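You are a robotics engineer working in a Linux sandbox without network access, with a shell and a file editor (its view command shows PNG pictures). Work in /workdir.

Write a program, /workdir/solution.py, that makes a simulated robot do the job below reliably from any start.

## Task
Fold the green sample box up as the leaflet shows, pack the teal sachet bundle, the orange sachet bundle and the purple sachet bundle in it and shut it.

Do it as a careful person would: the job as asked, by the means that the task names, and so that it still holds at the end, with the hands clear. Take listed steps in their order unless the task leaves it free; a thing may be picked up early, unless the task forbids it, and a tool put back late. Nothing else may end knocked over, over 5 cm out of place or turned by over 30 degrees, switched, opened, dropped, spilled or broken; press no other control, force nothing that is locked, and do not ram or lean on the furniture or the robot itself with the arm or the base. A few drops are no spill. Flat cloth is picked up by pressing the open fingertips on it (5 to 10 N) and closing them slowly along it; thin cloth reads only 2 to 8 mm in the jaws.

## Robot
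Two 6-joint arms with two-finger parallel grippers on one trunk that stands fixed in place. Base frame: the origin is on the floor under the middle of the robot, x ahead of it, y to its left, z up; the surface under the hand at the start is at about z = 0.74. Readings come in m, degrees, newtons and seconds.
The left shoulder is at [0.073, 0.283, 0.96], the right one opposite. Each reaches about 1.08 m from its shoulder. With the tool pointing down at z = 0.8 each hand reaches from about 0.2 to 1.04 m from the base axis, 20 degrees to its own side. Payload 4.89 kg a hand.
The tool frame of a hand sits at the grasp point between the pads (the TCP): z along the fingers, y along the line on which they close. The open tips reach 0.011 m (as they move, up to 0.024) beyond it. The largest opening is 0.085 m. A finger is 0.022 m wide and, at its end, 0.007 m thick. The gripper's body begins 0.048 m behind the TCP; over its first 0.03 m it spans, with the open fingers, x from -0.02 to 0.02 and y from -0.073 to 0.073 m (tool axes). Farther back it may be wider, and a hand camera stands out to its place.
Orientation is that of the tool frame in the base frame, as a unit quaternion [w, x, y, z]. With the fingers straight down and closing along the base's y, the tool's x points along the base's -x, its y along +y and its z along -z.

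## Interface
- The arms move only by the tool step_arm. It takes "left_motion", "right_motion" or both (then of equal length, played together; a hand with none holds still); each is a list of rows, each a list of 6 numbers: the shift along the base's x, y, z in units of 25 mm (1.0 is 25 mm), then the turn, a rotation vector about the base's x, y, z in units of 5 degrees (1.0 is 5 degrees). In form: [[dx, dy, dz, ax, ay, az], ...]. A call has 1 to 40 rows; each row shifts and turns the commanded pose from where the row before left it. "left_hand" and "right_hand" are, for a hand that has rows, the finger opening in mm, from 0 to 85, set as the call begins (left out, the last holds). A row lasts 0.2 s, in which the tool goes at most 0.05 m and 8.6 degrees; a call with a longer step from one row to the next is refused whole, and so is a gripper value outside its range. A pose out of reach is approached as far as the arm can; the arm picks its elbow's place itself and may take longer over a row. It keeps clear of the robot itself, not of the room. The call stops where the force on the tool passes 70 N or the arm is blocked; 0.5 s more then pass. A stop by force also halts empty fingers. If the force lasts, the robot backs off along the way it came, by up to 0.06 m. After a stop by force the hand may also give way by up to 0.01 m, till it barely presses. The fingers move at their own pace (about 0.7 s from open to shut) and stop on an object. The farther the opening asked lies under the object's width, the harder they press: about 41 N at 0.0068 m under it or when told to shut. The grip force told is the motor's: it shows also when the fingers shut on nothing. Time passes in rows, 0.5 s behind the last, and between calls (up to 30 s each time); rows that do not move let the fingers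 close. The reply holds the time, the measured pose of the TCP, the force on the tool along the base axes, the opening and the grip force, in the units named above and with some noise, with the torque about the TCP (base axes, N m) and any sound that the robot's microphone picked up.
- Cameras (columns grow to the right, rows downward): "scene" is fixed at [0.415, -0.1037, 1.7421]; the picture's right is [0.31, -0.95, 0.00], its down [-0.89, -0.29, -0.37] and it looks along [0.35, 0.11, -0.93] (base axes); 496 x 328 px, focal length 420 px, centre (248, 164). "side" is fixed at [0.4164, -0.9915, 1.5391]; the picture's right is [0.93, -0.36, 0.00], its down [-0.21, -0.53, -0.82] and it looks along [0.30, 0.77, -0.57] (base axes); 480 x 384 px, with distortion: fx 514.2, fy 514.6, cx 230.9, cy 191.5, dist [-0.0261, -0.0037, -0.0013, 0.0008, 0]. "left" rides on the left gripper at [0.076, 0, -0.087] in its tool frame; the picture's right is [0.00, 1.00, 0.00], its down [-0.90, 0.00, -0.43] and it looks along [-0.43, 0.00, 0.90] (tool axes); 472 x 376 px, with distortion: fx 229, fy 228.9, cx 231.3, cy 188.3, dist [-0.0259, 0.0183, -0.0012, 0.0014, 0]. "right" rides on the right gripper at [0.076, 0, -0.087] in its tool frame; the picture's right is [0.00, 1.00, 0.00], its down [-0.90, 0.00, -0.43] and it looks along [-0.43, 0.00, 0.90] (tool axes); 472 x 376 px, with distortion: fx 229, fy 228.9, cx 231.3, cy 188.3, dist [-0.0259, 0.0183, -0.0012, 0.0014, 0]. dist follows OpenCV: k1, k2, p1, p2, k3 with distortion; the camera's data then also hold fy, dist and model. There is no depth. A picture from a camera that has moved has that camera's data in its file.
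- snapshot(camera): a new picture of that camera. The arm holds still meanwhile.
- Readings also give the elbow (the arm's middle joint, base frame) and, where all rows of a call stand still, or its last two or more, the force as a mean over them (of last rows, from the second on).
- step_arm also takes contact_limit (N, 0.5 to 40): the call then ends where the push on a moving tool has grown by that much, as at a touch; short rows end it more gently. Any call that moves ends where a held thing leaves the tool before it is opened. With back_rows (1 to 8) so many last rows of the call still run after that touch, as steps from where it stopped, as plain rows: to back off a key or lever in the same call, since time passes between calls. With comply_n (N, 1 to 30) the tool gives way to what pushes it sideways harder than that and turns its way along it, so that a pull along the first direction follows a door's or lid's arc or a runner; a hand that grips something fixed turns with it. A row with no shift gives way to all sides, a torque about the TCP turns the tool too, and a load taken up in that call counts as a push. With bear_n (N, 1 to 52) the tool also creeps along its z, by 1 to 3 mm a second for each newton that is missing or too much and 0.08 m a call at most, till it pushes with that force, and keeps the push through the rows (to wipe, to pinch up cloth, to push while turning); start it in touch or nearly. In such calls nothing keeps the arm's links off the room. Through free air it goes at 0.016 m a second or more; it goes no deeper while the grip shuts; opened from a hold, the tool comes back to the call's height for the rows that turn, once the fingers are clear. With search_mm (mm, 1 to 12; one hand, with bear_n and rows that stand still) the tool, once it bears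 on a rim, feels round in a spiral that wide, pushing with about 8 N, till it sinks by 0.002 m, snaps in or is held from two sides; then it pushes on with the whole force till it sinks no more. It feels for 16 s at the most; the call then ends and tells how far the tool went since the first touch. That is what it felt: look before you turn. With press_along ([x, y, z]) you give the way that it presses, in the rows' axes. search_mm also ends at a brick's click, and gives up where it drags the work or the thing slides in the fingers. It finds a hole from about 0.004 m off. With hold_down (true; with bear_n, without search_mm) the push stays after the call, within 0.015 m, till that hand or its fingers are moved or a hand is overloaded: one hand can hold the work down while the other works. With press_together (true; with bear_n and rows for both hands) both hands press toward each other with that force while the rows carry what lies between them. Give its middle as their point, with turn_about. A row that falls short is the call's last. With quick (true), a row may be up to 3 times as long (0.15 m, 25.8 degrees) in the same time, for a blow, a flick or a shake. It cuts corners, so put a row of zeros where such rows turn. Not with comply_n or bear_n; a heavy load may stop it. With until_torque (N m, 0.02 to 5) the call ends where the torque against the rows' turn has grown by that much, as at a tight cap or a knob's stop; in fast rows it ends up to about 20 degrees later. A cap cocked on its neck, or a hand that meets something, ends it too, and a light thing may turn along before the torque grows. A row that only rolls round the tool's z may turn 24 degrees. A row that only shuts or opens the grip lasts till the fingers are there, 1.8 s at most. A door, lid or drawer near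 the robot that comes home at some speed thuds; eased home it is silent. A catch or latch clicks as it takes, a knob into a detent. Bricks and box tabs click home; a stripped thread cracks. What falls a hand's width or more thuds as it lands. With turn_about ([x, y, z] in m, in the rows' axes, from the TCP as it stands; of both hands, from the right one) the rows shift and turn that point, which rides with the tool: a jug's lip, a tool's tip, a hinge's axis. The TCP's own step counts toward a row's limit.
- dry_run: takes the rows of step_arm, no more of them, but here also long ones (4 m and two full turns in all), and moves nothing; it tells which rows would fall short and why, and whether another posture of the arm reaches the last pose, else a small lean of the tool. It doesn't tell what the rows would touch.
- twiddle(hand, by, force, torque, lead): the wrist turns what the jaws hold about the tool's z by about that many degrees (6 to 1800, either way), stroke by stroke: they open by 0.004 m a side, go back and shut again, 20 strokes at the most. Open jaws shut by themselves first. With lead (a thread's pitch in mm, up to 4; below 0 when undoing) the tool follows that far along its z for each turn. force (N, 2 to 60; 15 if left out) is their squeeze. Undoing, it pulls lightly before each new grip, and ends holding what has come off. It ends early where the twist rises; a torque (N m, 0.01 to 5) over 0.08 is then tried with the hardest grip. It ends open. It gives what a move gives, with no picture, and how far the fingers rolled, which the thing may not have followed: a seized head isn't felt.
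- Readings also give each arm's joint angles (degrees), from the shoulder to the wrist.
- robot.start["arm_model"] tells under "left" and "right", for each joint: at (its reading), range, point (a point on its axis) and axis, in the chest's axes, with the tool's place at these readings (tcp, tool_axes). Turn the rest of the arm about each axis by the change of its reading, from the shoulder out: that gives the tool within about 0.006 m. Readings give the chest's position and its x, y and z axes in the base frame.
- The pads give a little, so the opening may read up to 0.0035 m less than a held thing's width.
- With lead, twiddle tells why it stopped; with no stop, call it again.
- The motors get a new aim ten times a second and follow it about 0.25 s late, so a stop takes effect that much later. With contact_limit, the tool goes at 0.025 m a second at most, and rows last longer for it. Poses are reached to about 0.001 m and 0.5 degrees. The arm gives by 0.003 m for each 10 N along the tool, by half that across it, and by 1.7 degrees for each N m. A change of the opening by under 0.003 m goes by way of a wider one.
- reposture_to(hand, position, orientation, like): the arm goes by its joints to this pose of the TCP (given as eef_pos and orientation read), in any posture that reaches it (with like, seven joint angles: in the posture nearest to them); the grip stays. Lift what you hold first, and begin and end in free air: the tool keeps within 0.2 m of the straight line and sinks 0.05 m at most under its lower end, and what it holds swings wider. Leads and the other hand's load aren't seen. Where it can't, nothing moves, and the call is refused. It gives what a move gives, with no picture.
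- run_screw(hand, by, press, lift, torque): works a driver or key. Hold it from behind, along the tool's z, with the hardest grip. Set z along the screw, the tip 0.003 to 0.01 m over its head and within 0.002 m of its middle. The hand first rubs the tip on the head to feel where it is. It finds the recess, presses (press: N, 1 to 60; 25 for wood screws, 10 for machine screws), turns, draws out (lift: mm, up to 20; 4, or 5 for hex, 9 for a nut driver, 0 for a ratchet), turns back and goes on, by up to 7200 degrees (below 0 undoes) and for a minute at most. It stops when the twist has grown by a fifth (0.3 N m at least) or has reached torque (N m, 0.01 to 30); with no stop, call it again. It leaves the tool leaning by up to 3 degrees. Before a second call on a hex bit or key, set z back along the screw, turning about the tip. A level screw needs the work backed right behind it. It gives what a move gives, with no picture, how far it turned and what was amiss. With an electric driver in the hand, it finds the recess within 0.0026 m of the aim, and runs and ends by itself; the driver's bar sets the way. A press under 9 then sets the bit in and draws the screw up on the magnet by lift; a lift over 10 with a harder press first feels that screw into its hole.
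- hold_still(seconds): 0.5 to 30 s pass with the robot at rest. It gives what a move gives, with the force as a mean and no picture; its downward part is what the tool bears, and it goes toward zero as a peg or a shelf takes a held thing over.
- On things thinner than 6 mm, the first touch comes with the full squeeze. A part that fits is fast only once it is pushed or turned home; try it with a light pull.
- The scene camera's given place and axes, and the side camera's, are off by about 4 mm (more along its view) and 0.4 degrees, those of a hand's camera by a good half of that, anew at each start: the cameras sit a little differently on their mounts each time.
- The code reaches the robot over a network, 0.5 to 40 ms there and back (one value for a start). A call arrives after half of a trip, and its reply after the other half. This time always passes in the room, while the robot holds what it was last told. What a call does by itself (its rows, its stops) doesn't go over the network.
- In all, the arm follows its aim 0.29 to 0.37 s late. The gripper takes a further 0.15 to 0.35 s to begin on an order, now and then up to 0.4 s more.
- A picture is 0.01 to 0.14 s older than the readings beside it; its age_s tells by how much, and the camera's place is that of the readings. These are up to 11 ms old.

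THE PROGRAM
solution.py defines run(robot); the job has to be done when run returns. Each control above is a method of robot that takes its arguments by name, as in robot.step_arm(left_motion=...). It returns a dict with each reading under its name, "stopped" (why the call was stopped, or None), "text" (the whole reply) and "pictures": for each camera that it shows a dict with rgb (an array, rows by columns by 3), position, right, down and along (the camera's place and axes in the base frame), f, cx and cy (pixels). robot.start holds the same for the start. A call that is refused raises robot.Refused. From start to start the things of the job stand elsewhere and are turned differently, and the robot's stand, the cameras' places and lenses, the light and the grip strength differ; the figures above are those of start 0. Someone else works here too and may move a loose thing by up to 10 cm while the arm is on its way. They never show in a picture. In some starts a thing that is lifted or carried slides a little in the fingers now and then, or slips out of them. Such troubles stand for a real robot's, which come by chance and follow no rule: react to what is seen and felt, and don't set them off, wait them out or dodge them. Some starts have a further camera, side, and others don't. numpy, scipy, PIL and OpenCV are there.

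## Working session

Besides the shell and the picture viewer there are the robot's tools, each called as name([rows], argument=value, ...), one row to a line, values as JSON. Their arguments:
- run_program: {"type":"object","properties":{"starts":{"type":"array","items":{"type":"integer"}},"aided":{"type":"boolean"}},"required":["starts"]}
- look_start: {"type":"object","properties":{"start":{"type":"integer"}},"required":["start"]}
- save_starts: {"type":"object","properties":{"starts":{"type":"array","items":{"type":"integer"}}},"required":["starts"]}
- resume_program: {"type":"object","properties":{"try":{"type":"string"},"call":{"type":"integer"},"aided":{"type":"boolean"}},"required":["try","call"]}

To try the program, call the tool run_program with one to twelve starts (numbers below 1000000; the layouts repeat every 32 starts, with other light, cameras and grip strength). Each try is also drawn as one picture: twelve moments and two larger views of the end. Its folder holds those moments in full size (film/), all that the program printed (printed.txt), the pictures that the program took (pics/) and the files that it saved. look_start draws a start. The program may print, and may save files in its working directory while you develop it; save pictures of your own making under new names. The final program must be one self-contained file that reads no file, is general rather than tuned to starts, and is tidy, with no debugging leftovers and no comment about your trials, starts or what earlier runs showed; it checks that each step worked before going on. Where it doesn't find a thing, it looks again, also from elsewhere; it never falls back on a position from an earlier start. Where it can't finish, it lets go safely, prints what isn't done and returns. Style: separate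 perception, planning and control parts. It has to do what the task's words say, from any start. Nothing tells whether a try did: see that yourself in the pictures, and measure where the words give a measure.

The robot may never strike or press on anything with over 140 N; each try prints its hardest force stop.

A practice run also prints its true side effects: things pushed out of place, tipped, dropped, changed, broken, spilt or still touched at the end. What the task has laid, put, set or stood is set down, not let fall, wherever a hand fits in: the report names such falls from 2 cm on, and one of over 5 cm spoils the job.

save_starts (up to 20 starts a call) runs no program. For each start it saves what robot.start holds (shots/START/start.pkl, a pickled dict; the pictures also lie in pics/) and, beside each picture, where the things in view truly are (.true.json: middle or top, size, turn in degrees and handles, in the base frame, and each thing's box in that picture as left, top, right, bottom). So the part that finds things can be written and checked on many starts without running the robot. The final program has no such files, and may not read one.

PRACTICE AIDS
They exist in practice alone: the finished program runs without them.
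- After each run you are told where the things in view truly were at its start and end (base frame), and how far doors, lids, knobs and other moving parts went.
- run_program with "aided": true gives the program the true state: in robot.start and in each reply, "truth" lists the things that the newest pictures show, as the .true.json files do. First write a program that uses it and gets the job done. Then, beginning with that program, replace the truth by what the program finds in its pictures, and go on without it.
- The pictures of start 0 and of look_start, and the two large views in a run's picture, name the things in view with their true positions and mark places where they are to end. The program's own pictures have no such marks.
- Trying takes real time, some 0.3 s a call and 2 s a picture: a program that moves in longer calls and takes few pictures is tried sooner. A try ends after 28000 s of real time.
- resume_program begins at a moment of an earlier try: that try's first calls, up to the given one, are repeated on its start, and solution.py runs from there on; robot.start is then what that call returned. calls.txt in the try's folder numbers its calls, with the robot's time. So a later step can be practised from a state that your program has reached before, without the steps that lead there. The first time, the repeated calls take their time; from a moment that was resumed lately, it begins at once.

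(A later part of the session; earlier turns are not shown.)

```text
truly, at the end (base frame, m): green sample box middle [0.706, -0.031, 0.741], turned -90.0 degrees; teal sachet bundle middle [0.714, 0.027, 0.754], turned -3.0 degrees; green sample box inside top [0.71, -0.031, 0.743], turned -90.0 degrees; orange sachet bundle middle [0.714, -0.09, 0.754], turned 3.0 degrees; purple sachet bundle middle [0.708, -0.029, 0.754], turned 179.0 degrees; green sample box right wall top middle [0.706, -0.137, 0.797], turned to 89.9 degrees (shut 90.0, open 0.0); green sample box left wall top middle [0.706, 0.074, 0.797], turned to 89.9 degrees (shut 90.0, open 0.0); green sample box right lid wing middle [0.707, -0.129, 0.774], turned to 88.9 degrees (shut 90.0, open 0.0); green sample box left lid wing middle [0.707, 0.066, 0.774], turned to 88.9 degrees (shut 90.0, open 0.0); green sample box right outer wall middle [0.706, -0.14, 0.769], turned to 89.5 degrees (shut 90.0, open 0.0); green sample box right inner wall middle [0.706, -0.133, 0.77], turned to 89.4 degrees (shut 90.0, open 0.0); green sample box right front ear middle [0.676, -0.136, 0.768], turned to 89.4 degrees (shut 90.0, open 0.0); green sample box left outer wall middle [0.706, 0.077, 0.769], turned to 89.5 degrees (shut 90.0, open 0.0); green sample box left inner wall middle [0.706, 0.07, 0.77], turned to 89.3 degrees (shut 90.0, open 0.0); green sample box left front ear middle [0.676, 0.074, 0.768], turned to 89.4 degrees (shut 90.0, open 0.0); green sample box right back ear middle [0.734, -0.136, 0.767], turned to 89.4 degrees (shut 90.0, open 0.0)
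truly, parts that move: green sample box right lid wing turns from 90 (shut) to 0 (open) degrees: 0 at the start, 0 to 153.1 on the way, 88.9 at the end; green sample box right back ear turns from 90 (shut) to 0 (open) degrees: 0 at the start, -71.2 to 147.5 on the way, 89.4 at the end; green sample box right inner wall turns from 90 (shut) to 0 (open) degrees: 0 at the start, 0 to 109.3 on the way, 89.4 at the end; green sample box right wall top turns from 90 (shut) to 0 (open) degrees: -0 at the start, -0 to 99.4 on the way, 89.9 at the end; green sample box left lid wing turns from 90 (shut) to 0 (open) degrees: 0 at the start, 0 to 148.3 on the way, 88.9 at the end; green sample box right outer wall turns from 90 (shut) to 0 (open) degrees: -0 at the start, -1.5 to 90.4 on the way, 89.5 at the end; green sample box left back ear turns from 90 (shut) to 0 (open) degrees: 0 at the start, -71.2 to 143.9 on the way, 89.4 at the end; green sample box tuck flap turns from 90 (shut) to 0 (open) degrees: 0 at the start, -0.5 to 119.5 on the way, 88.3 at the end
park: the orange bundle is not in the fingers
The box is folded, packed and shut.

start 1007: the program ran to its end; ended at 865 s after 423 calls; force stops 0; side effects: none; picture: runs/067_start1007/film.png
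truly, at the start (base frame, m): green sample box middle [0.858, -0.135, 0.741], turned 119.0 degrees; teal sachet bundle middle [0.807, 0.205, 0.751], turned -75.0 degrees; green sample box inside top [0.855, -0.137, 0.743], turned 119.0 degrees; orange sachet bundle middle [0.823, 0.313, 0.751], turned 137.0 degrees; purple sachet bundle middle [0.864, -0.352, 0.751], turned 105.0 degrees; green sample box tuck flap middle [0.657, -0.248, 0.741], turned to -0.0 degrees (shut 90.0, open 0.0); green sample box lid middle [0.722, -0.211, 0.741], turned to -0.0 degrees (shut 90.0, open 0.0); green sample box left lid wing middle [0.778, -0.314, 0.741], turned to 0.0 degrees (shut 90.0, open 0.0); green sample box back wall middle [0.789, -0.174, 0.741], turned to -0.0 degrees (shut 90.0, open 0.0); green sample box right lid wing middle [0.664, -0.11, 0.741], turned to 0.0 degrees (shut 90.0, open 0.0); green sample box left back ear middle [0.853, -0.284, 0.741], turned to 0.0 degrees (shut 90.0, open 0.0); green sample box right inner wall middle [0.762, 0.037, 0.741], turned to 0.0 degrees (shut 90.0, open 0.0); green sample box right back ear middle [0.728, -0.062, 0.741], turned to 0.0 degrees (shut 90.0, open 0.0); green sample box right wall top middle [0.776, 0.011, 0.741], turned to 0.0 degrees (shut 90.0, open 0.0); green sample box left outer wall middle [0.925, -0.253, 0.741], turned to -0.0 degrees (shut 90.0, open 0.0); green sample box right outer wall middle [0.792, -0.016, 0.741], turned to -0.0 degrees (shut 90.0, open 0.0)
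truly, at the end (base frame, m): green sample box middle [0.652, -0.027, 0.741], turned -89.0 degrees; teal sachet bundle middle [0.658, 0.032, 0.754], turned -6.0 degrees; green sample box inside top [0.656, -0.027, 0.743], turned -89.0 degrees; purple sachet bundle middle [0.654, -0.031, 0.754], turned -179.0 degrees; green sample box right wall top middle [0.654, -0.132, 0.796], turned to 91.0 degrees (shut 90.0, open 0.0); green sample box left wall top middle [0.65, 0.078, 0.796], turned to 91.6 degrees (shut 90.0, open 0.0); green sample box right lid wing middle [0.655, -0.125, 0.774], turned to 88.9 degrees (shut 90.0, open 0.0); green sample box left lid wing middle [0.651, 0.07, 0.774], turned to 88.9 degrees (shut 90.0, open 0.0); green sample box right outer wall middle [0.655, -0.136, 0.769], turned to 89.5 degrees (shut 90.0, open 0.0); green sample box right inner wall middle [0.654, -0.129, 0.77], turned to 88.3 degrees (shut 90.0, open 0.0); green sample box left outer wall middle [0.65, 0.081, 0.769], turned to 89.5 degrees (shut 90.0, open 0.0); green sample box left inner wall middle [0.65, 0.074, 0.77], turned to 87.7 degrees (shut 90.0, open 0.0); green sample box right front ear middle [0.625, -0.133, 0.768], turned to 89.4 degrees (shut 90.0, open 0.0); green sample box left front ear middle [0.62, 0.077, 0.768], turned to 89.4 degrees (shut 90.0, open 0.0); green sample box left back ear middle [0.678, 0.078, 0.767], turned to 89.4 degrees (shut 90.0, open 0.0); green sample box right back ear middle [0.683, -0.132, 0.767], turned to 89.4 degrees (shut 90.0, open 0.0)
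truly, parts that move: green sample box tuck flap turns from 90 (shut) to 0 (open) degrees: -0 at the start, -1.2 to 120.3 on the way, 88.3 at the end; green sample box lid turns from 90 (shut) to 0 (open) degrees: -0 at the start, -18.9 to 91.3 on the way, 91.2 at the end; green sample box left lid wing turns from 90 (shut) to 0 (open) degrees: 0 at the start, 0 to 148.8 on the way, 88.9 at the end; green sample box back wall turns from 90 (shut) to 0 (open) degrees: -0 at the start, -0 to 161.2 on the way, 91.4 at the end; green sample box right lid wing turns from 90 (shut) to 0 (open) degrees: 0 at the start, 0 to 148.9 on the way, 88.9 at the end; green sample box left back ear turns from 90 (shut) to 0 (open) degrees: 0 at the start, -73.7 to 147.8 on the way, 89.4 at the end; green sample box right inner wall turns from 90 (shut) to 0 (open) degrees: 0 at the start, 0 to 109.8 on the way, 88.3 at the end; green sample box right back ear turns from 90 (shut) to 0 (open) degrees: 0 at the start, -73.7 to 142.4 on the way, 89.4 at the end
The box is folded, packed and shut.

start 1008: the program ran to its end; ended at 777 s after 400 calls; force stops 0; side effects: none; picture: runs/067_start1008/film.png
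truly, at the start (base frame, m): green sample box middle [0.709, 0.105, 0.741], turned -102.0 degrees; teal sachet bundle middle [0.65, 0.37, 0.751], turned -169.0 degrees; green sample box inside top [0.713, 0.105, 0.743], turned -102.0 degrees; orange sachet bundle middle [1.006, 0.404, 0.751], turned 91.0 degrees; purple sachet bundle middle [0.758, -0.312, 0.751], turned -92.0 degrees; green sample box left inner wall middle [0.75, 0.298, 0.741], turned to 0.0 degrees (shut 90.0, open 0.0); green sample box left front ear middle [0.66, 0.246, 0.741], turned to -0.0 degrees (shut 90.0, open 0.0); green sample box left wall top middle [0.744, 0.269, 0.741], turned to -0.0 degrees (shut 90.0, open 0.0); green sample box left outer wall middle [0.737, 0.238, 0.741], turned to -0.0 degrees (shut 90.0, open 0.0); green sample box right inner wall middle [0.668, -0.087, 0.741], turned to 0.0 degrees (shut 90.0, open 0.0); green sample box right front ear middle [0.607, -0.003, 0.741], turned to -0.0 degrees (shut 90.0, open 0.0); green sample box right wall top middle [0.674, -0.058, 0.741], turned to 0.0 degrees (shut 90.0, open 0.0); green sample box right outer wall middle [0.681, -0.028, 0.741], turned to -0.0 degrees (shut 90.0, open 0.0); green sample box left back ear middle [0.811, 0.214, 0.741], turned to 0.0 degrees (shut 90.0, open 0.0); green sample box right back ear middle [0.759, -0.035, 0.741], turned to 0.0 degrees (shut 90.0, open 0.0); green sample box front wall middle [0.632, 0.122, 0.741], turned to 0.0 degrees (shut 90.0, open 0.0)
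truly, at the end (base frame, m): green sample box middle [0.66, -0.033, 0.741], turned -86.0 degrees; teal sachet bundle middle [0.659, 0.024, 0.754], turned -176.0 degrees; green sample box inside top [0.664, -0.032, 0.743], turned -86.0 degrees; orange sachet bundle middle [0.666, -0.093, 0.754], turned -177.0 degrees; purple sachet bundle middle [0.669, -0.031, 0.754], turned 4.0 degrees; green sample box right wall top middle [0.667, -0.138, 0.797], turned to 90.4 degrees (shut 90.0, open 0.0); green sample box left wall top middle [0.654, 0.072, 0.796], turned to 90.8 degrees (shut 90.0, open 0.0); green sample box right lid wing middle [0.668, -0.13, 0.774], turned to 88.9 degrees (shut 90.0, open 0.0); green sample box left lid wing middle [0.655, 0.065, 0.774], turned to 88.9 degrees (shut 90.0, open 0.0); green sample box right outer wall middle [0.668, -0.141, 0.769], turned to 89.5 degrees (shut 90.0, open 0.0); green sample box right inner wall middle [0.667, -0.134, 0.77], turned to 88.8 degrees (shut 90.0, open 0.0); green sample box left outer wall middle [0.653, 0.076, 0.769], turned to 89.5 degrees (shut 90.0, open 0.0); green sample box right front ear middle [0.638, -0.14, 0.768], turned to 89.4 degrees (shut 90.0, open 0.0); green sample box left inner wall middle [0.654, 0.069, 0.77], turned to 88.4 degrees (shut 90.0, open 0.0); green sample box left front ear middle [0.624, 0.07, 0.768], turned to 89.4 degrees (shut 90.0, open 0.0); green sample box left back ear middle [0.682, 0.074, 0.767], turned to 89.4 degrees (shut 90.0, open 0.0)
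truly, parts that move: green sample box left inner wall turns from 90 (shut) to 0 (open) degrees: 0 at the start, 0 to 110.1 on the way, 88.4 at the end; green sample box left front ear turns from 90 (shut) to 0 (open) degrees: -0 at the start, -6.9 to 148 on the way, 89.4 at the end; green sample box left wall top turns from 90 (shut) to 0 (open) degrees: -0 at the start, -0.9 to 99.2 on the way, 90.8 at the end; green sample box left outer wall turns from 90 (shut) to 0 (open) degrees: -0 at the start, -0.1 to 90.4 on the way, 89.5 at the end; green sample box right inner wall turns from 90 (shut) to 0 (open) degrees: 0 at the start, 0 to 109.1 on the way, 88.8 at the end; green sample box right front ear turns from 90 (shut) to 0 (open) degrees: -0 at the start, -6.9 to 150.3 on the way, 89.4 at the end; green sample box right wall top turns from 90 (shut) to 0 (open) degrees: 0 at the start, 0 to 99.6 on the way, 90.4 at the end; green sample box right outer wall turns from 90 (shut) to 0 (open) degrees: -0 at the start, -0.1 to 90.5 on the way, 89.5 at the end
The box is folded, packed and shut.

start 1009: the program ran to its end; ended at 829 s after 417 calls; force stops 0; side effects: none; picture: runs/067_start1009/film.png
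truly, at the start (base frame, m): green sample box middle [0.876, -0.028, 0.741], turned 99.0 degrees; teal sachet bundle middle [0.969, 0.37, 0.751], turned -29.0 degrees; green sample box inside top [0.872, -0.029, 0.743], turned 99.0 degrees; orange sachet bundle middle [0.712, 0.174, 0.751], turned 18.0 degrees; purple sachet bundle middle [0.827, -0.42, 0.751], turned -151.0 degrees; green sample box left lid wing middle [0.738, -0.167, 0.741], turned to 0.0 degrees (shut 90.0, open 0.0); green sample box tuck flap middle [0.648, -0.063, 0.741], turned to 0.0 degrees (shut 90.0, open 0.0); green sample box right inner wall middle [0.846, 0.166, 0.741], turned to 0.0 degrees (shut 90.0, open 0.0); green sample box right lid wing middle [0.703, 0.064, 0.741], turned to 0.0 degrees (shut 90.0, open 0.0); green sample box right back ear middle [0.78, 0.086, 0.741], turned to 0.0 degrees (shut 90.0, open 0.0); green sample box right wall top middle [0.851, 0.137, 0.741], turned to -0.0 degrees (shut 90.0, open 0.0); green sample box lid middle [0.721, -0.052, 0.741], turned to -0.0 degrees (shut 90.0, open 0.0); green sample box left back ear middle [0.819, -0.166, 0.741], turned to 0.0 degrees (shut 90.0, open 0.0); green sample box right outer wall middle [0.856, 0.106, 0.741], turned to -0.0 degrees (shut 90.0, open 0.0); green sample box back wall middle [0.798, -0.04, 0.741], turned to -0.0 degrees (shut 90.0, open 0.0); green sample box right front ear middle [0.934, 0.109, 0.741], turned to -0.0 degrees (shut 90.0, open 0.0)
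truly, at the end (base frame, m): green sample box middle [0.701, -0.035, 0.741], turned -90.0 degrees; teal sachet bundle middle [0.707, 0.023, 0.754], turned -2.0 degrees; green sample box inside top [0.705, -0.035, 0.743], turned -90.0 degrees; orange sachet bundle middle [0.707, -0.093, 0.754], turned 1.0 degrees; purple sachet bundle middle [0.704, -0.035, 0.754], turned -180.0 degrees; green sample box right wall top middle [0.701, -0.14, 0.796], turned to 90.7 degrees (shut 90.0, open 0.0); green sample box left wall top middle [0.701, 0.071, 0.796], turned to 91.2 degrees (shut 90.0, open 0.0); green sample box right lid wing middle [0.702, -0.132, 0.774], turned to 88.9 degrees (shut 90.0, open 0.0); green sample box left lid wing middle [0.702, 0.063, 0.774], turned to 88.9 degrees (shut 90.0, open 0.0); green sample box right outer wall middle [0.701, -0.143, 0.769], turned to 89.5 degrees (shut 90.0, open 0.0); green sample box right inner wall middle [0.701, -0.136, 0.77], turned to 88.6 degrees (shut 90.0, open 0.0); green sample box left outer wall middle [0.701, 0.074, 0.769], turned to 89.5 degrees (shut 90.0, open 0.0); green sample box left inner wall middle [0.701, 0.067, 0.77], turned to 88.0 degrees (shut 90.0, open 0.0); green sample box right front ear middle [0.671, -0.14, 0.768], turned to 89.4 degrees (shut 90.0, open 0.0); green sample box left front ear middle [0.672, 0.071, 0.768], turned to 89.4 degrees (shut 90.0, open 0.0); green sample box right back ear middle [0.729, -0.14, 0.767], turned to 89.4 degrees (shut 90.0, open 0.0)
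truly, parts that move: green sample box left lid wing turns from 90 (shut) to 0 (open) degrees: 0 at the start, -0.1 to 148.7 on the way, 88.9 at the end; green sample box tuck flap turns from 90 (shut) to 0 (open) degrees: 0 at the start, 0 to 119.5 on the way, 88.3 at the end; green sample box right inner wall turns from 90 (shut) to 0 (open) degrees: 0 at the start, 0 to 109.3 on the way, 88.6 at the end; green sample box right lid wing turns from 90 (shut) to 0 (open) degrees: 0 at the start, 0 to 149.5 on the way, 88.9 at the end; green sample box right back ear turns from 90 (shut) to 0 (open) degrees: 0 at the start, -72.1 to 146.1 on the way, 89.4 at the end; green sample box right wall top turns from 90 (shut) to 0 (open) degrees: -0 at the start, -0 to 98.9 on the way, 90.7 at the end; green sample box lid turns from 90 (shut) to 0 (open) degrees: -0 at the start, -16.9 to 91.3 on the way, 91.2 at the end; green sample box left back ear turns from 90 (shut) to 0 (open) degrees: 0 at the start, -72.1 to 149.4 on the way, 89.4 at the end
park: the fingers did not get down beside the orange bundle
The box is folded, packed and shut.

start 1010: the program ran to its end; ended at 754 s after 385 calls; force stops 0; side effects: none; picture: runs/067_start1010/film.png
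truly, at the start (base frame, m): green sample box middle [0.732, 0.031, 0.741], turned -67.0 degrees; teal sachet bundle middle [0.656, 0.353, 0.751], turned -173.0 degrees; green sample box inside top [0.736, 0.033, 0.743], turned -67.0 degrees; orange sachet bundle middle [0.841, 0.38, 0.751], turned -101.0 degrees; purple sachet bundle middle [0.924, -0.15, 0.751], turned 12.0 degrees; green sample box left inner wall middle [0.657, 0.213, 0.741], turned to 0.0 degrees (shut 90.0, open 0.0); green sample box left wall top middle [0.668, 0.185, 0.741], turned to -0.0 degrees (shut 90.0, open 0.0); green sample box left outer wall middle [0.68, 0.157, 0.741], turned to -0.0 degrees (shut 90.0, open 0.0); green sample box right front ear middle [0.71, -0.116, 0.741], turned to -0.0 degrees (shut 90.0, open 0.0); green sample box left back ear middle [0.755, 0.178, 0.741], turned to 0.0 degrees (shut 90.0, open 0.0); green sample box left front ear middle [0.612, 0.119, 0.741], turned to -0.0 degrees (shut 90.0, open 0.0); green sample box front wall middle [0.66, 0.001, 0.741], turned to 0.0 degrees (shut 90.0, open 0.0); green sample box left lid wing middle [0.832, 0.199, 0.741], turned to 0.0 degrees (shut 90.0, open 0.0); green sample box right wall top middle [0.797, -0.123, 0.741], turned to 0.0 degrees (shut 90.0, open 0.0); green sample box right outer wall middle [0.785, -0.094, 0.741], turned to -0.0 degrees (shut 90.0, open 0.0); green sample box right inner wall middle [0.808, -0.151, 0.741], turned to 0.0 degrees (shut 90.0, open 0.0)
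truly, at the end (base frame, m): green sample box middle [0.654, -0.038, 0.741], turned -90.0 degrees; teal sachet bundle middle [0.656, 0.02, 0.754], turned 179.0 degrees; green sample box inside top [0.658, -0.038, 0.743], turned -90.0 degrees; orange sachet bundle middle [0.658, -0.097, 0.754], turned -179.0 degrees; purple sachet bundle middle [0.659, -0.038, 0.754], turned 0.0 degrees; green sample box right wall top middle [0.653, -0.143, 0.797], turned to 90.1 degrees (shut 90.0, open 0.0); green sample box left wall top middle [0.654, 0.067, 0.797], turned to 90.5 degrees (shut 90.0, open 0.0); green sample box right lid wing middle [0.654, -0.135, 0.774], turned to 88.9 degrees (shut 90.0, open 0.0); green sample box left lid wing middle [0.654, 0.059, 0.774], turned to 88.9 degrees (shut 90.0, open 0.0); green sample box right outer wall middle [0.653, -0.147, 0.769], turned to 89.5 degrees (shut 90.0, open 0.0); green sample box left outer wall middle [0.654, 0.071, 0.769], turned to 89.5 degrees (shut 90.0, open 0.0); green sample box right inner wall middle [0.653, -0.139, 0.77], turned to 89.2 degrees (shut 90.0, open 0.0); green sample box left inner wall middle [0.654, 0.063, 0.77], turned to 88.8 degrees (shut 90.0, open 0.0); green sample box right front ear middle [0.624, -0.143, 0.768], turned to 89.4 degrees (shut 90.0, open 0.0); green sample box left front ear middle [0.624, 0.067, 0.768], turned to 89.4 degrees (shut 90.0, open 0.0); green sample box right back ear middle [0.682, -0.143, 0.767], turned to 89.4 degrees (shut 90.0, open 0.0)
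truly, parts that move: green sample box left inner wall turns from 90 (shut) to 0 (open) degrees: 0 at the start, 0 to 108.8 on the way, 88.8 at the end; green sample box left wall top turns from 90 (shut) to 0 (open) degrees: -0 at the start, -1 to 99 on the way, 90.5 at the end; green sample box left outer wall turns from 90 (shut) to 0 (open) degrees: -0 at the start, -0.1 to 90.5 on the way, 89.5 at the end; green sample box right front ear turns from 90 (shut) to 0 (open) degrees: -0 at the start, -3.7 to 150.8 on the way, 89.4 at the end; green sample box left back ear turns from 90 (shut) to 0 (open) degrees: 0 at the start, -74.9 to 143.8 on the way, 89.4 at the end; green sample box left front ear turns from 90 (shut) to 0 (open) degrees: -0 at the start, -3.7 to 150.3 on the way, 89.4 at the end; green sample box front wall turns from 90 (shut) to 0 (open) degrees: 0 at the start, 0 to 136.4 on the way, 89 at the end; green sample box left lid wing turns from 90 (shut) to 0 (open) degrees: 0 at the start, 0 to 149.2 on the way, 88.9 at the end
The box is folded, packed and shut.

start 1011: the program ran to its end; ended at 750 s after 371 calls; force stops 0; side effects: none; picture: runs/067_start1011/film.png
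truly, at the start (base frame, m): green sample box middle [0.787, -0.012, 0.741], turned -60.0 degrees; teal sachet bundle middle [0.755, 0.269, 0.751], turned 120.0 degrees; green sample box inside top [0.79, -0.01, 0.743], turned -60.0 degrees; orange sachet bundle middle [0.836, 0.389, 0.751], turned -36.0 degrees; purple sachet bundle middle [0.706, -0.437, 0.751], turned -24.0 degrees; green sample box front wall middle [0.719, -0.052, 0.741], turned to 0.0 degrees (shut 90.0, open 0.0); green sample box left inner wall middle [0.688, 0.158, 0.741], turned to 0.0 degrees (shut 90.0, open 0.0); green sample box left wall top middle [0.703, 0.132, 0.741], turned to -0.0 degrees (shut 90.0, open 0.0); green sample box left front ear middle [0.656, 0.059, 0.741], turned to -0.0 degrees (shut 90.0, open 0.0); green sample box right front ear middle [0.784, -0.161, 0.741], turned to -0.0 degrees (shut 90.0, open 0.0); green sample box left outer wall middle [0.718, 0.106, 0.741], turned to -0.0 degrees (shut 90.0, open 0.0); green sample box left back ear middle [0.79, 0.137, 0.741], turned to 0.0 degrees (shut 90.0, open 0.0); green sample box right outer wall middle [0.855, -0.129, 0.741], turned to -0.0 degrees (shut 90.0, open 0.0)
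truly, at the end (base frame, m): green sample box middle [0.665, -0.034, 0.741], turned -88.0 degrees; teal sachet bundle middle [0.663, 0.024, 0.754], turned -178.0 degrees; green sample box inside top [0.669, -0.034, 0.743], turned -88.0 degrees; orange sachet bundle middle [0.675, -0.093, 0.754], turned 3.0 degrees; purple sachet bundle middle [0.671, -0.036, 0.754], turned 3.0 degrees; green sample box left wall top middle [0.661, 0.071, 0.796], turned to 90.7 degrees (shut 90.0, open 0.0); green sample box right wall top middle [0.669, -0.139, 0.797], turned to 90.3 degrees (shut 90.0, open 0.0); green sample box left lid wing middle [0.662, 0.063, 0.774], turned to 88.9 degrees (shut 90.0, open 0.0); green sample box right lid wing middle [0.67, -0.132, 0.774], turned to 88.9 degrees (shut 90.0, open 0.0); green sample box left outer wall middle [0.661, 0.074, 0.769], turned to 89.5 degrees (shut 90.0, open 0.0); green sample box right outer wall middle [0.669, -0.143, 0.769], turned to 89.5 degrees (shut 90.0, open 0.0); green sample box left inner wall middle [0.661, 0.067, 0.77], turned to 88.5 degrees (shut 90.0, open 0.0); green sample box right inner wall middle [0.669, -0.136, 0.77], turned to 88.9 degrees (shut 90.0, open 0.0); green sample box right front ear middle [0.64, -0.14, 0.768], turned to 89.4 degrees (shut 90.0, open 0.0); green sample box left front ear middle [0.631, 0.07, 0.768], turned to 89.4 degrees (shut 90.0, open 0.0); green sample box left back ear middle [0.689, 0.072, 0.767], turned to 89.4 degrees (shut 90.0, open 0.0)
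truly, parts that move: green sample box front wall turns from 90 (shut) to 0 (open) degrees: 0 at the start, -0.4 to 138.4 on the way, 89 at the end; green sample box left inner wall turns from 90 (shut) to 0 (open) degrees: 0 at the start, 0 to 110.9 on the way, 88.5 at the end; green sample box left wall top turns from 90 (shut) to 0 (open) degrees: -0 at the start, -0.9 to 99.1 on the way, 90.7 at the end; green sample box left front ear turns from 90 (shut) to 0 (open) degrees: -0 at the start, -7.5 to 145.7 on the way, 89.4 at the end; green sample box right front ear turns from 90 (shut) to 0 (open) degrees: -0 at the start, -7.5 to 150 on the way, 89.4 at the end; green sample box left outer wall turns from 90 (shut) to 0 (open) degrees: -0 at the start, -0.1 to 90.4 on the way, 89.5 at the end; green sample box left back ear turns from 90 (shut) to 0 (open) degrees: 0 at the start, -70.2 to 146.6 on the way, 89.4 at the end; green sample box right outer wall turns from 90 (shut) to 0 (open) degrees: -0 at the start, -0 to 90.4 on the way, 89.5 at the end
The box is folded, packed and shut.

start 1012: the program ran to its end; ended at 725 s after 372 calls; force stops 0; side effects: none; picture: runs/067_start1012/film.png
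truly, at the start (base frame, m): green sample box middle [0.754, -0.066, 0.741], turned -101.0 degrees; teal sachet bundle middle [0.937, 0.154, 0.751], turned 136.0 degrees; green sample box inside top [0.758, -0.067, 0.743], turned -101.0 degrees; orange sachet bundle middle [0.756, 0.254, 0.751], turned 45.0 degrees; purple sachet bundle middle [0.754, -0.37, 0.751], turned 30.0 degrees; green sample box left front ear middle [0.701, 0.073, 0.741], turned to -0.0 degrees (shut 90.0, open 0.0); green sample box left inner wall middle [0.79, 0.127, 0.741], turned to 0.0 degrees (shut 90.0, open 0.0); green sample box left wall top middle [0.785, 0.098, 0.741], turned to -0.0 degrees (shut 90.0, open 0.0); green sample box left outer wall middle [0.779, 0.068, 0.741], turned to -0.0 degrees (shut 90.0, open 0.0); green sample box right front ear middle [0.655, -0.177, 0.741], turned to -0.0 degrees (shut 90.0, open 0.0); green sample box right inner wall middle [0.718, -0.26, 0.741], turned to 0.0 degrees (shut 90.0, open 0.0); green sample box right wall top middle [0.724, -0.23, 0.741], turned to 0.0 degrees (shut 90.0, open 0.0); green sample box front wall middle [0.677, -0.052, 0.741], turned to 0.0 degrees (shut 90.0, open 0.0); green sample box right outer wall middle [0.729, -0.2, 0.741], turned to -0.0 degrees (shut 90.0, open 0.0); green sample box left back ear middle [0.854, 0.045, 0.741], turned to 0.0 degrees (shut 90.0, open 0.0); green sample box right back ear middle [0.807, -0.205, 0.741], turned to 0.0 degrees (shut 90.0, open 0.0)
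truly, at the end (base frame, m): green sample box middle [0.645, -0.035, 0.741], turned -87.0 degrees; teal sachet bundle middle [0.643, 0.024, 0.754], turned 178.0 degrees; green sample box inside top [0.649, -0.035, 0.743], turned -87.0 degrees; orange sachet bundle middle [0.654, -0.093, 0.754], turned 3.0 degrees; purple sachet bundle middle [0.651, -0.036, 0.754], turned 3.0 degrees; green sample box left wall top middle [0.64, 0.07, 0.796], turned to 91.5 degrees (shut 90.0, open 0.0); green sample box right wall top middle [0.65, -0.14, 0.796], turned to 91.1 degrees (shut 90.0, open 0.0); green sample box left lid wing middle [0.641, 0.062, 0.774], turned to 88.9 degrees (shut 90.0, open 0.0); green sample box right lid wing middle [0.651, -0.133, 0.774], turned to 88.9 degrees (shut 90.0, open 0.0); green sample box left outer wall middle [0.64, 0.073, 0.769], turned to 89.5 degrees (shut 90.0, open 0.0); green sample box right outer wall middle [0.65, -0.144, 0.769], turned to 89.5 degrees (shut 90.0, open 0.0); green sample box left inner wall middle [0.64, 0.066, 0.77], turned to 87.8 degrees (shut 90.0, open 0.0); green sample box right inner wall middle [0.65, -0.137, 0.77], turned to 88.2 degrees (shut 90.0, open 0.0); green sample box right front ear middle [0.621, -0.142, 0.768], turned to 89.4 degrees (shut 90.0, open 0.0); green sample box left front ear middle [0.611, 0.068, 0.768], turned to 89.4 degrees (shut 90.0, open 0.0); green sample box left back ear middle [0.669, 0.071, 0.767], turned to 89.4 degrees (shut 90.0, open 0.0)
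truly, parts that move: green sample box left front ear turns from 90 (shut) to 0 (open) degrees: -0 at the start, -4.2 to 148.6 on the way, 89.4 at the end; green sample box left inner wall turns from 90 (shut) to 0 (open) degrees: 0 at the start, 0 to 109.3 on the way, 87.8 at the end; green sample box left wall top turns from 90 (shut) to 0 (open) degrees: -0 at the start, -1 to 99.3 on the way, 91.5 at the end; green sample box left outer wall turns from 90 (shut) to 0 (open) degrees: -0 at the start, -0.1 to 90.4 on the way, 89.5 at the end; green sample box right front ear turns from 90 (shut) to 0 (open) degrees: -0 at the start, -4.2 to 151.3 on the way, 89.4 at the end; green sample box right inner wall turns from 90 (shut) to 0 (open) degrees: 0 at the start, 0 to 108.2 on the way, 88.2 at the end; green sample box right wall top turns from 90 (shut) to 0 (open) degrees: 0 at the start, 0 to 99.2 on the way, 91.1 at the end; green sample box front wall turns from 90 (shut) to 0 (open) degrees: 0 at the start, -0.4 to 136.7 on the way, 89 at the end
The box is folded, packed and shut.

start 1016: the program ran to its end; ended at 868 s after 423 calls; force stops 0; side effects: none; picture: runs/067_start1016/film.png
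truly, at the start (base frame, m): green sample box middle [0.804, -0.25, 0.741], turned 98.0 degrees; teal sachet bundle middle [0.759, 0.296, 0.751], turned -47.0 degrees; green sample box inside top [0.8, -0.251, 0.743], turned 98.0 degrees; orange sachet bundle middle [0.801, 0.051, 0.751], turned -94.0 degrees; purple sachet bundle middle [1.033, -0.403, 0.751], turned 115.0 degrees; green sample box tuck flap middle [0.576, -0.283, 0.741], turned to -0.0 degrees (shut 90.0, open 0.0); green sample box lid middle [0.649, -0.273, 0.741], turned to -0.0 degrees (shut 90.0, open 0.0); green sample box left lid wing middle [0.665, -0.388, 0.741], turned to 0.0 degrees (shut 90.0, open 0.0); green sample box right lid wing middle [0.631, -0.157, 0.741], turned to 0.0 degrees (shut 90.0, open 0.0); green sample box back wall middle [0.725, -0.261, 0.741], turned to -0.0 degrees (shut 90.0, open 0.0); green sample box left back ear middle [0.745, -0.387, 0.741], turned to 0.0 degrees (shut 90.0, open 0.0); green sample box right back ear middle [0.709, -0.135, 0.741], turned to 0.0 degrees (shut 90.0, open 0.0); green sample box right inner wall middle [0.775, -0.055, 0.741], turned to 0.0 degrees (shut 90.0, open 0.0); green sample box left outer wall middle [0.823, -0.385, 0.741], turned to -0.0 degrees (shut 90.0, open 0.0); green sample box right outer wall middle [0.784, -0.115, 0.741], turned to -0.0 degrees (shut 90.0, open 0.0); green sample box right wall top middle [0.78, -0.085, 0.741], turned to 0.0 degrees (shut 90.0, open 0.0)
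truly, at the end (base frame, m): green sample box middle [0.651, -0.034, 0.741], turned -87.0 degrees; teal sachet bundle middle [0.655, 0.025, 0.754], turned 2.0 degrees; green sample box inside top [0.655, -0.034, 0.743], turned -87.0 degrees; orange sachet bundle middle [0.662, -0.091, 0.754], turned 5.0 degrees; purple sachet bundle middle [0.656, -0.032, 0.754], turned -177.0 degrees; green sample box right wall top middle [0.657, -0.139, 0.796], turned to 90.9 degrees (shut 90.0, open 0.0); green sample box left wall top middle [0.646, 0.071, 0.796], turned to 91.1 degrees (shut 90.0, open 0.0); green sample box right lid wing middle [0.657, -0.131, 0.774], turned to 88.9 degrees (shut 90.0, open 0.0); green sample box left lid wing middle [0.647, 0.064, 0.774], turned to 88.9 degrees (shut 90.0, open 0.0); green sample box right outer wall middle [0.657, -0.142, 0.769], turned to 89.5 degrees (shut 90.0, open 0.0); green sample box right inner wall middle [0.656, -0.135, 0.77], turned to 88.3 degrees (shut 90.0, open 0.0); green sample box left outer wall middle [0.645, 0.075, 0.769], turned to 89.5 degrees (shut 90.0, open 0.0); green sample box right front ear middle [0.627, -0.14, 0.768], turned to 89.4 degrees (shut 90.0, open 0.0); green sample box left inner wall middle [0.646, 0.067, 0.77], turned to 88.2 degrees (shut 90.0, open 0.0); green sample box left front ear middle [0.616, 0.07, 0.768], turned to 89.4 degrees (shut 90.0, open 0.0); green sample box left back ear middle [0.674, 0.073, 0.767], turned to 89.4 degrees (shut 90.0, open 0.0)
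truly, parts that move: green sample box tuck flap turns from 90 (shut) to 0 (open) degrees: -0 at the start, -0 to 118.5 on the way, 88.3 at the end; green sample box lid turns from 90 (shut) to 0 (open) degrees: -0 at the start, -17.6 to 91.3 on the way, 91.2 at the end; green sample box left lid wing turns from 90 (shut) to 0 (open) degrees: 0 at the start, 0 to 149.5 on the way, 88.9 at the end; green sample box right lid wing turns from 90 (shut) to 0 (open) degrees: 0 at the start, 0 to 149.6 on the way, 88.9 at the end; green sample box back wall turns from 90 (shut) to 0 (open) degrees: -0 at the start, -0 to 161.2 on the way, 91.4 at the end; green sample box left back ear turns from 90 (shut) to 0 (open) degrees: 0 at the start, -73.7 to 144.8 on the way, 89.4 at the end; green sample box right back ear turns from 90 (shut) to 0 (open) degrees: 0 at the start, -73.7 to 147 on the way, 89.4 at the end; green sample box right inner wall turns from 90 (shut) to 0 (open) degrees: 0 at the start, 0 to 108.9 on the way, 88.3 at the end
The box is folded, packed and shut.

start 1018: the program ran to its end; ended at 754 s after 388 calls; force stops 0; side effects: none; picture: runs/067_start1018/film.png
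truly, at the start (base frame, m): green sample box middle [0.757, -0.049, 0.741], turned -128.0 degrees; teal sachet bundle middle [0.78, 0.288, 0.751], turned 38.0 degrees; green sample box inside top [0.76, -0.051, 0.743], turned -128.0 degrees; orange sachet bundle middle [1.011, 0.248, 0.751], turned -161.0 degrees; purple sachet bundle middle [0.887, -0.429, 0.751], turned -88.0 degrees; green sample box right inner wall middle [0.635, -0.203, 0.741], turned to 0.0 degrees (shut 90.0, open 0.0); green sample box right wall top middle [0.653, -0.18, 0.741], turned to -0.0 degrees (shut 90.0, open 0.0); green sample box right outer wall middle [0.672, -0.155, 0.741], turned to -0.0 degrees (shut 90.0, open 0.0); green sample box right front ear middle [0.617, -0.101, 0.741], turned to -0.0 degrees (shut 90.0, open 0.0); green sample box right back ear middle [0.739, -0.197, 0.741], turned to 0.0 degrees (shut 90.0, open 0.0); green sample box right lid wing middle [0.807, -0.238, 0.741], turned to 0.0 degrees (shut 90.0, open 0.0); green sample box front wall middle [0.695, 0.0, 0.741], turned to 0.0 degrees (shut 90.0, open 0.0); green sample box left front ear middle [0.775, 0.099, 0.741], turned to -0.0 degrees (shut 90.0, open 0.0)
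truly, at the end (base frame, m): green sample box middle [0.72, -0.035, 0.741], turned -89.0 degrees; teal sachet bundle middle [0.727, 0.022, 0.754], turned -1.0 degrees; green sample box inside top [0.724, -0.035, 0.743], turned -89.0 degrees; orange sachet bundle middle [0.724, -0.095, 0.754], turned -180.0 degrees; purple sachet bundle middle [0.725, -0.038, 0.754], turned 0.0 degrees; green sample box right wall top middle [0.721, -0.14, 0.797], turned to 89.8 degrees (shut 90.0, open 0.0); green sample box left wall top middle [0.718, 0.07, 0.796], turned to 90.5 degrees (shut 90.0, open 0.0); green sample box right lid wing middle [0.724, -0.132, 0.774], turned to 88.9 degrees (shut 90.0, open 0.0); green sample box left lid wing middle [0.721, 0.062, 0.774], turned to 88.9 degrees (shut 90.0, open 0.0); green sample box right outer wall middle [0.721, -0.143, 0.769], turned to 89.5 degrees (shut 90.0, open 0.0); green sample box right inner wall middle [0.721, -0.136, 0.77], turned to 89.4 degrees (shut 90.0, open 0.0); green sample box left outer wall middle [0.718, 0.074, 0.769], turned to 89.5 degrees (shut 90.0, open 0.0); green sample box left inner wall middle [0.718, 0.066, 0.77], turned to 88.7 degrees (shut 90.0, open 0.0); green sample box right front ear middle [0.692, -0.14, 0.767], turned to 89.4 degrees (shut 90.0, open 0.0); green sample box left front ear middle [0.69, 0.07, 0.767], turned to 89.4 degrees (shut 90.0, open 0.0); green sample box right back ear middle [0.75, -0.14, 0.768], turned to 89.4 degrees (shut 90.0, open 0.0)
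truly, parts that move: green sample box right inner wall turns from 90 (shut) to 0 (open) degrees: 0 at the start, 0 to 109 on the way, 89.4 at the end; green sample box right wall top turns from 90 (shut) to 0 (open) degrees: -0 at the start, -0 to 99.3 on the way, 89.8 at the end; green sample box right outer wall turns from 90 (shut) to 0 (open) degrees: -0 at the start, -0 to 90.4 on the way, 89.5 at the end; green sample box right front ear turns from 90 (shut) to 0 (open) degrees: -0 at the start, -6.6 to 146.4 on the way, 89.4 at the end; green sample box right back ear turns from 90 (shut) to 0 (open) degrees: 0 at the start, -69.4 to 147.6 on the way, 89.4 at the end; green sample box right lid wing turns from 90 (shut) to 0 (open) degrees: 0 at the start, 0 to 149.3 on the way, 88.9 at the end; green sample box front wall turns from 90 (shut) to 0 (open) degrees: 0 at the start, 0 to 137.9 on the way, 91.4 at the end; green sample box left front ear turns from 90 (shut) to 0 (open) degrees: -0 at the start, -6.6 to 145.7 on the way, 89.4 at the end
The box is folded, packed and shut.

start 1021: the program ran to its end; ended at 827 s after 409 calls; force stops 0; side effects: none; picture: runs/067_start1021/film.png
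truly, at the start (base frame, m): green sample box middle [0.858, -0.032, 0.741], turned 116.0 degrees; teal sachet bundle middle [0.913, 0.259, 0.751], turned 56.0 degrees; green sample box inside top [0.854, -0.034, 0.743], turned 116.0 degrees; orange sachet bundle middle [0.718, 0.466, 0.751], turned -119.0 degrees; purple sachet bundle middle [0.797, -0.286, 0.751], turned 130.0 degrees; green sample box tuck flap middle [0.651, -0.133, 0.741], turned to -0.0 degrees (shut 90.0, open 0.0); green sample box lid middle [0.717, -0.101, 0.741], turned to -0.0 degrees (shut 90.0, open 0.0); green sample box right inner wall middle [0.771, 0.145, 0.741], turned to 0.0 degrees (shut 90.0, open 0.0); green sample box left lid wing middle [0.768, -0.206, 0.741], turned to 0.0 degrees (shut 90.0, open 0.0); green sample box right wall top middle [0.785, 0.118, 0.741], turned to 0.0 degrees (shut 90.0, open 0.0); green sample box right lid wing middle [0.665, 0.004, 0.741], turned to 0.0 degrees (shut 90.0, open 0.0); green sample box right back ear middle [0.732, 0.048, 0.741], turned to 0.0 degrees (shut 90.0, open 0.0); green sample box right outer wall middle [0.798, 0.09, 0.741], turned to -0.0 degrees (shut 90.0, open 0.0); green sample box back wall middle [0.786, -0.067, 0.741], turned to -0.0 degrees (shut 90.0, open 0.0); green sample box left back ear middle [0.844, -0.181, 0.741], turned to 0.0 degrees (shut 90.0, open 0.0); green sample box right front ear middle [0.872, 0.116, 0.741], turned to -0.0 degrees (shut 90.0, open 0.0)
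truly, at the end (base frame, m): green sample box middle [0.66, -0.033, 0.741], turned -90.0 degrees; teal sachet bundle middle [0.667, 0.026, 0.754], turned -1.0 degrees; orange sachet bundle middle [0.659, -0.092, 0.754], turned -179.0 degrees; purple sachet bundle middle [0.661, -0.032, 0.754], turned -180.0 degrees; green sample box left wall top middle [0.66, 0.073, 0.796], turned to 91.3 degrees (shut 90.0, open 0.0); green sample box right wall top middle [0.661, -0.138, 0.796], turned to 91.1 degrees (shut 90.0, open 0.0); green sample box left lid wing middle [0.66, 0.065, 0.774], turned to 88.9 degrees (shut 90.0, open 0.0); green sample box right lid wing middle [0.662, -0.13, 0.774], turned to 88.9 degrees (shut 90.0, open 0.0); green sample box left outer wall middle [0.66, 0.076, 0.769], turned to 89.5 degrees (shut 90.0, open 0.0); green sample box right outer wall middle [0.661, -0.141, 0.769], turned to 89.5 degrees (shut 90.0, open 0.0); green sample box left inner wall middle [0.66, 0.069, 0.77], turned to 88.0 degrees (shut 90.0, open 0.0); green sample box right inner wall middle [0.661, -0.134, 0.77], turned to 88.2 degrees (shut 90.0, open 0.0); green sample box left front ear middle [0.63, 0.072, 0.768], turned to 89.4 degrees (shut 90.0, open 0.0); green sample box right front ear middle [0.632, -0.138, 0.768], turned to 89.4 degrees (shut 90.0, open 0.0); green sample box left back ear middle [0.688, 0.073, 0.767], turned to 89.4 degrees (shut 90.0, open 0.0); green sample box right back ear middle [0.69, -0.138, 0.767], turned to 89.4 degrees (shut 90.0, open 0.0)
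truly, parts that move: green sample box tuck flap turns from 90 (shut) to 0 (open) degrees: -0 at the start, -0.2 to 120 on the way, 88.3 at the end; green sample box lid turns from 90 (shut) to 0 (open) degrees: -0 at the start, -16.6 to 91.3 on the way, 91.2 at the end; green sample box right inner wall turns from 90 (shut) to 0 (open) degrees: 0 at the start, 0 to 108.7 on the way, 88.2 at the end; green sample box left lid wing turns from 90 (shut) to 0 (open) degrees: 0 at the start, 0 to 148.6 on the way, 88.9 at the end; green sample box right wall top turns from 90 (shut) to 0 (open) degrees: 0 at the start, 0 to 99.3 on the way, 91.1 at the end; green sample box right lid wing turns from 90 (shut) to 0 (open) degrees: 0 at the start, 0 to 148.8 on the way, 88.9 at the end; green sample box right back ear turns from 90 (shut) to 0 (open) degrees: 0 at the start, -71.7 to 148.7 on the way, 89.4 at the end; green sample box right outer wall turns from 90 (shut) to 0 (open) degrees: -0 at the start, -0 to 90.4 on the way, 89.5 at the end
The box is folded, packed and shut.
```

```bash
cd /workdir && md5sum solution.py dev/solution_067.py && wc -l solution.py && ls runs | tail -15 && ls runs/067_start1007 && ls runs/067_start1007/pics | tail -40 && cat runs/067_start1007/printed.txt
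```

```text
5e14c981a8a10fc34e1bccfd6ffe8b21  solution.py
5e14c981a8a10fc34e1bccfd6ffe8b21  dev/solution_067.py
1649 solution.py
066_start506
066_start524
066_start529
067_start1001
067_start1002
067_start1003
067_start1007
067_start1008
067_start1009
067_start1010
067_start1011
067_start1012
067_start1016
067_start1018
067_start1021
calls.txt
film
film.png
pics
printed.txt
solution.py
366_scene.json
366_scene.png
376_scene.json
376_scene.png
377_left.json
377_left.png
378_right.json
378_right.png
381_scene.json
381_scene.png
391_scene.json
391_scene.png
392_left.json
392_left.png
393_right.json
393_right.png
396_scene.json
396_scene.png
409_scene.json
409_scene.png
410_left.json
410_left.png
411_right.json
411_right.png
413_scene.json
413_scene.png
428_scene.json
428_scene.png
429_left.json
429_left.png
430_right.json
430_right.png
432_scene.json
432_scene.png
451_scene.json
451_scene.png
452_left.json
452_left.png
453_right.json
453_right.png
The box is folded, packed and shut.
```

```bash
cd /workdir && ls runs/067_start1007/pics | grep png | tr '\n' ' '; echo; ls runs/067_start1007/film; grep -n "snapshot" runs/067_start1007/calls.txt | tail -60
```

```text
000_left.png 000_right.png 000_scene.png 000_side.png 002_scene.png 003_left.png 004_right.png 006_scene.png 007_left.png 008_right.png 010_scene.png 011_left.png 012_right.png 014_scene.png 015_left.png 016_right.png 019_left.png 030_left.png 032_scene.png 033_left.png 034_right.png 038_right.png 049_right.png 053_scene.png 054_left.png 055_right.png 061_scene.png 075_scene.png 076_left.png 077_right.png 082_scene.png 094_scene.png 095_left.png 096_right.png 099_scene.png 111_scene.png 112_left.png 113_right.png 116_scene.png 137_scene.png 138_left.png 139_right.png 142_scene.png 158_scene.png 159_left.png 160_right.png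 163_scene.png 181_scene.png 182_left.png 183_right.png 186_scene.png 204_scene.png 205_left.png 206_right.png 210_scene.png 240_scene.png 241_left.png 242_right.png 246_scene.png 275_scene.png 276_left.png 277_right.png 279_left.png 284_left.png 285_scene.png 291_left.png 293_scene.png 294_left.png 295_right.png 297_left.png 302_left.png 303_scene.png 309_left.png 311_scene.png 312_left.png 313_right.png 315_scene.png 321_right.png 323_scene.png 324_left.png 325_right.png 328_right.png 333_right.png 334_scene.png 340_right.png 342_scene.png 343_left.png 344_right.png 346_scene.png 352_right.png 359_right.png 361_scene.png 362_left.png 363_right.png 366_scene.png 376_scene.png 377_left.png 378_right.png 381_scene.png 391_scene.png 392_left.png 393_right.png 396_scene.png 409_scene.png 410_left.png 411_right.png 413_scene.png 428_scene.png 429_left.png 430_right.png 432_scene.png 451_scene.png 452_left.png 453_right.png 
00_0s.png
01_51s.png
02_127s.png
03_199s.png
04_322s.png
05_453s.png
06_552s.png
07_611s.png
08_685s.png
09_743s.png
10_822s.png
11_865s.png
184:184 427.7 s snapshot
212:212 485.7 s snapshot
213:213 485.7 s snapshot
214:214 485.8 s snapshot
218:218 495.9 s snapshot
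245:245 552.5 s snapshot
246:246 552.5 s snapshot
247:247 552.6 s snapshot
249:249 558.3 s snapshot
254:254 569.5 s snapshot
255:255 569.8 s snapshot
261:261 580.4 s snapshot
263:263 583.5 s snapshot
264:264 583.6 s snapshot
265:265 583.7 s snapshot
267:267 587.1 s snapshot
272:272 595.8 s snapshot
273:273 596.0 s snapshot
279:279 607.7 s snapshot
281:281 610.9 s snapshot
282:282 611.0 s snapshot
283:283 611.1 s snapshot
285:285 615.3 s snapshot
291:291 622.9 s snapshot
293:293 626.2 s snapshot
294:294 626.3 s snapshot
295:295 626.4 s snapshot
298:298 634.1 s snapshot
303:303 642.8 s snapshot
304:304 643.0 s snapshot
310:310 654.8 s snapshot
312:312 658.3 s snapshot
313:313 658.3 s snapshot
314:314 658.4 s snapshot
316:316 662.5 s snapshot
322:322 670.8 s snapshot
329:329 681.4 s snapshot
331:331 684.8 s snapshot
332:332 684.9 s snapshot
333:333 685.0 s snapshot
336:336 689.6 s snapshot
346:346 714.0 s snapshot
347:347 714.1 s snapshot
348:348 714.2 s snapshot
351:351 719.3 s snapshot
361:361 743.0 s snapshot
362:362 743.1 s snapshot
363:363 743.1 s snapshot
366:366 747.4 s snapshot
379:379 773.7 s snapshot
380:380 773.7 s snapshot
381:381 773.8 s snapshot
383:383 780.5 s snapshot
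398:398 815.0 s snapshot
399:399 815.1 s snapshot
400:400 815.1 s snapshot
402:402 821.5 s snapshot
421:421 864.4 s snapshot
422:422 864.5 s snapshot
423:423 864.5 s snapshot
```

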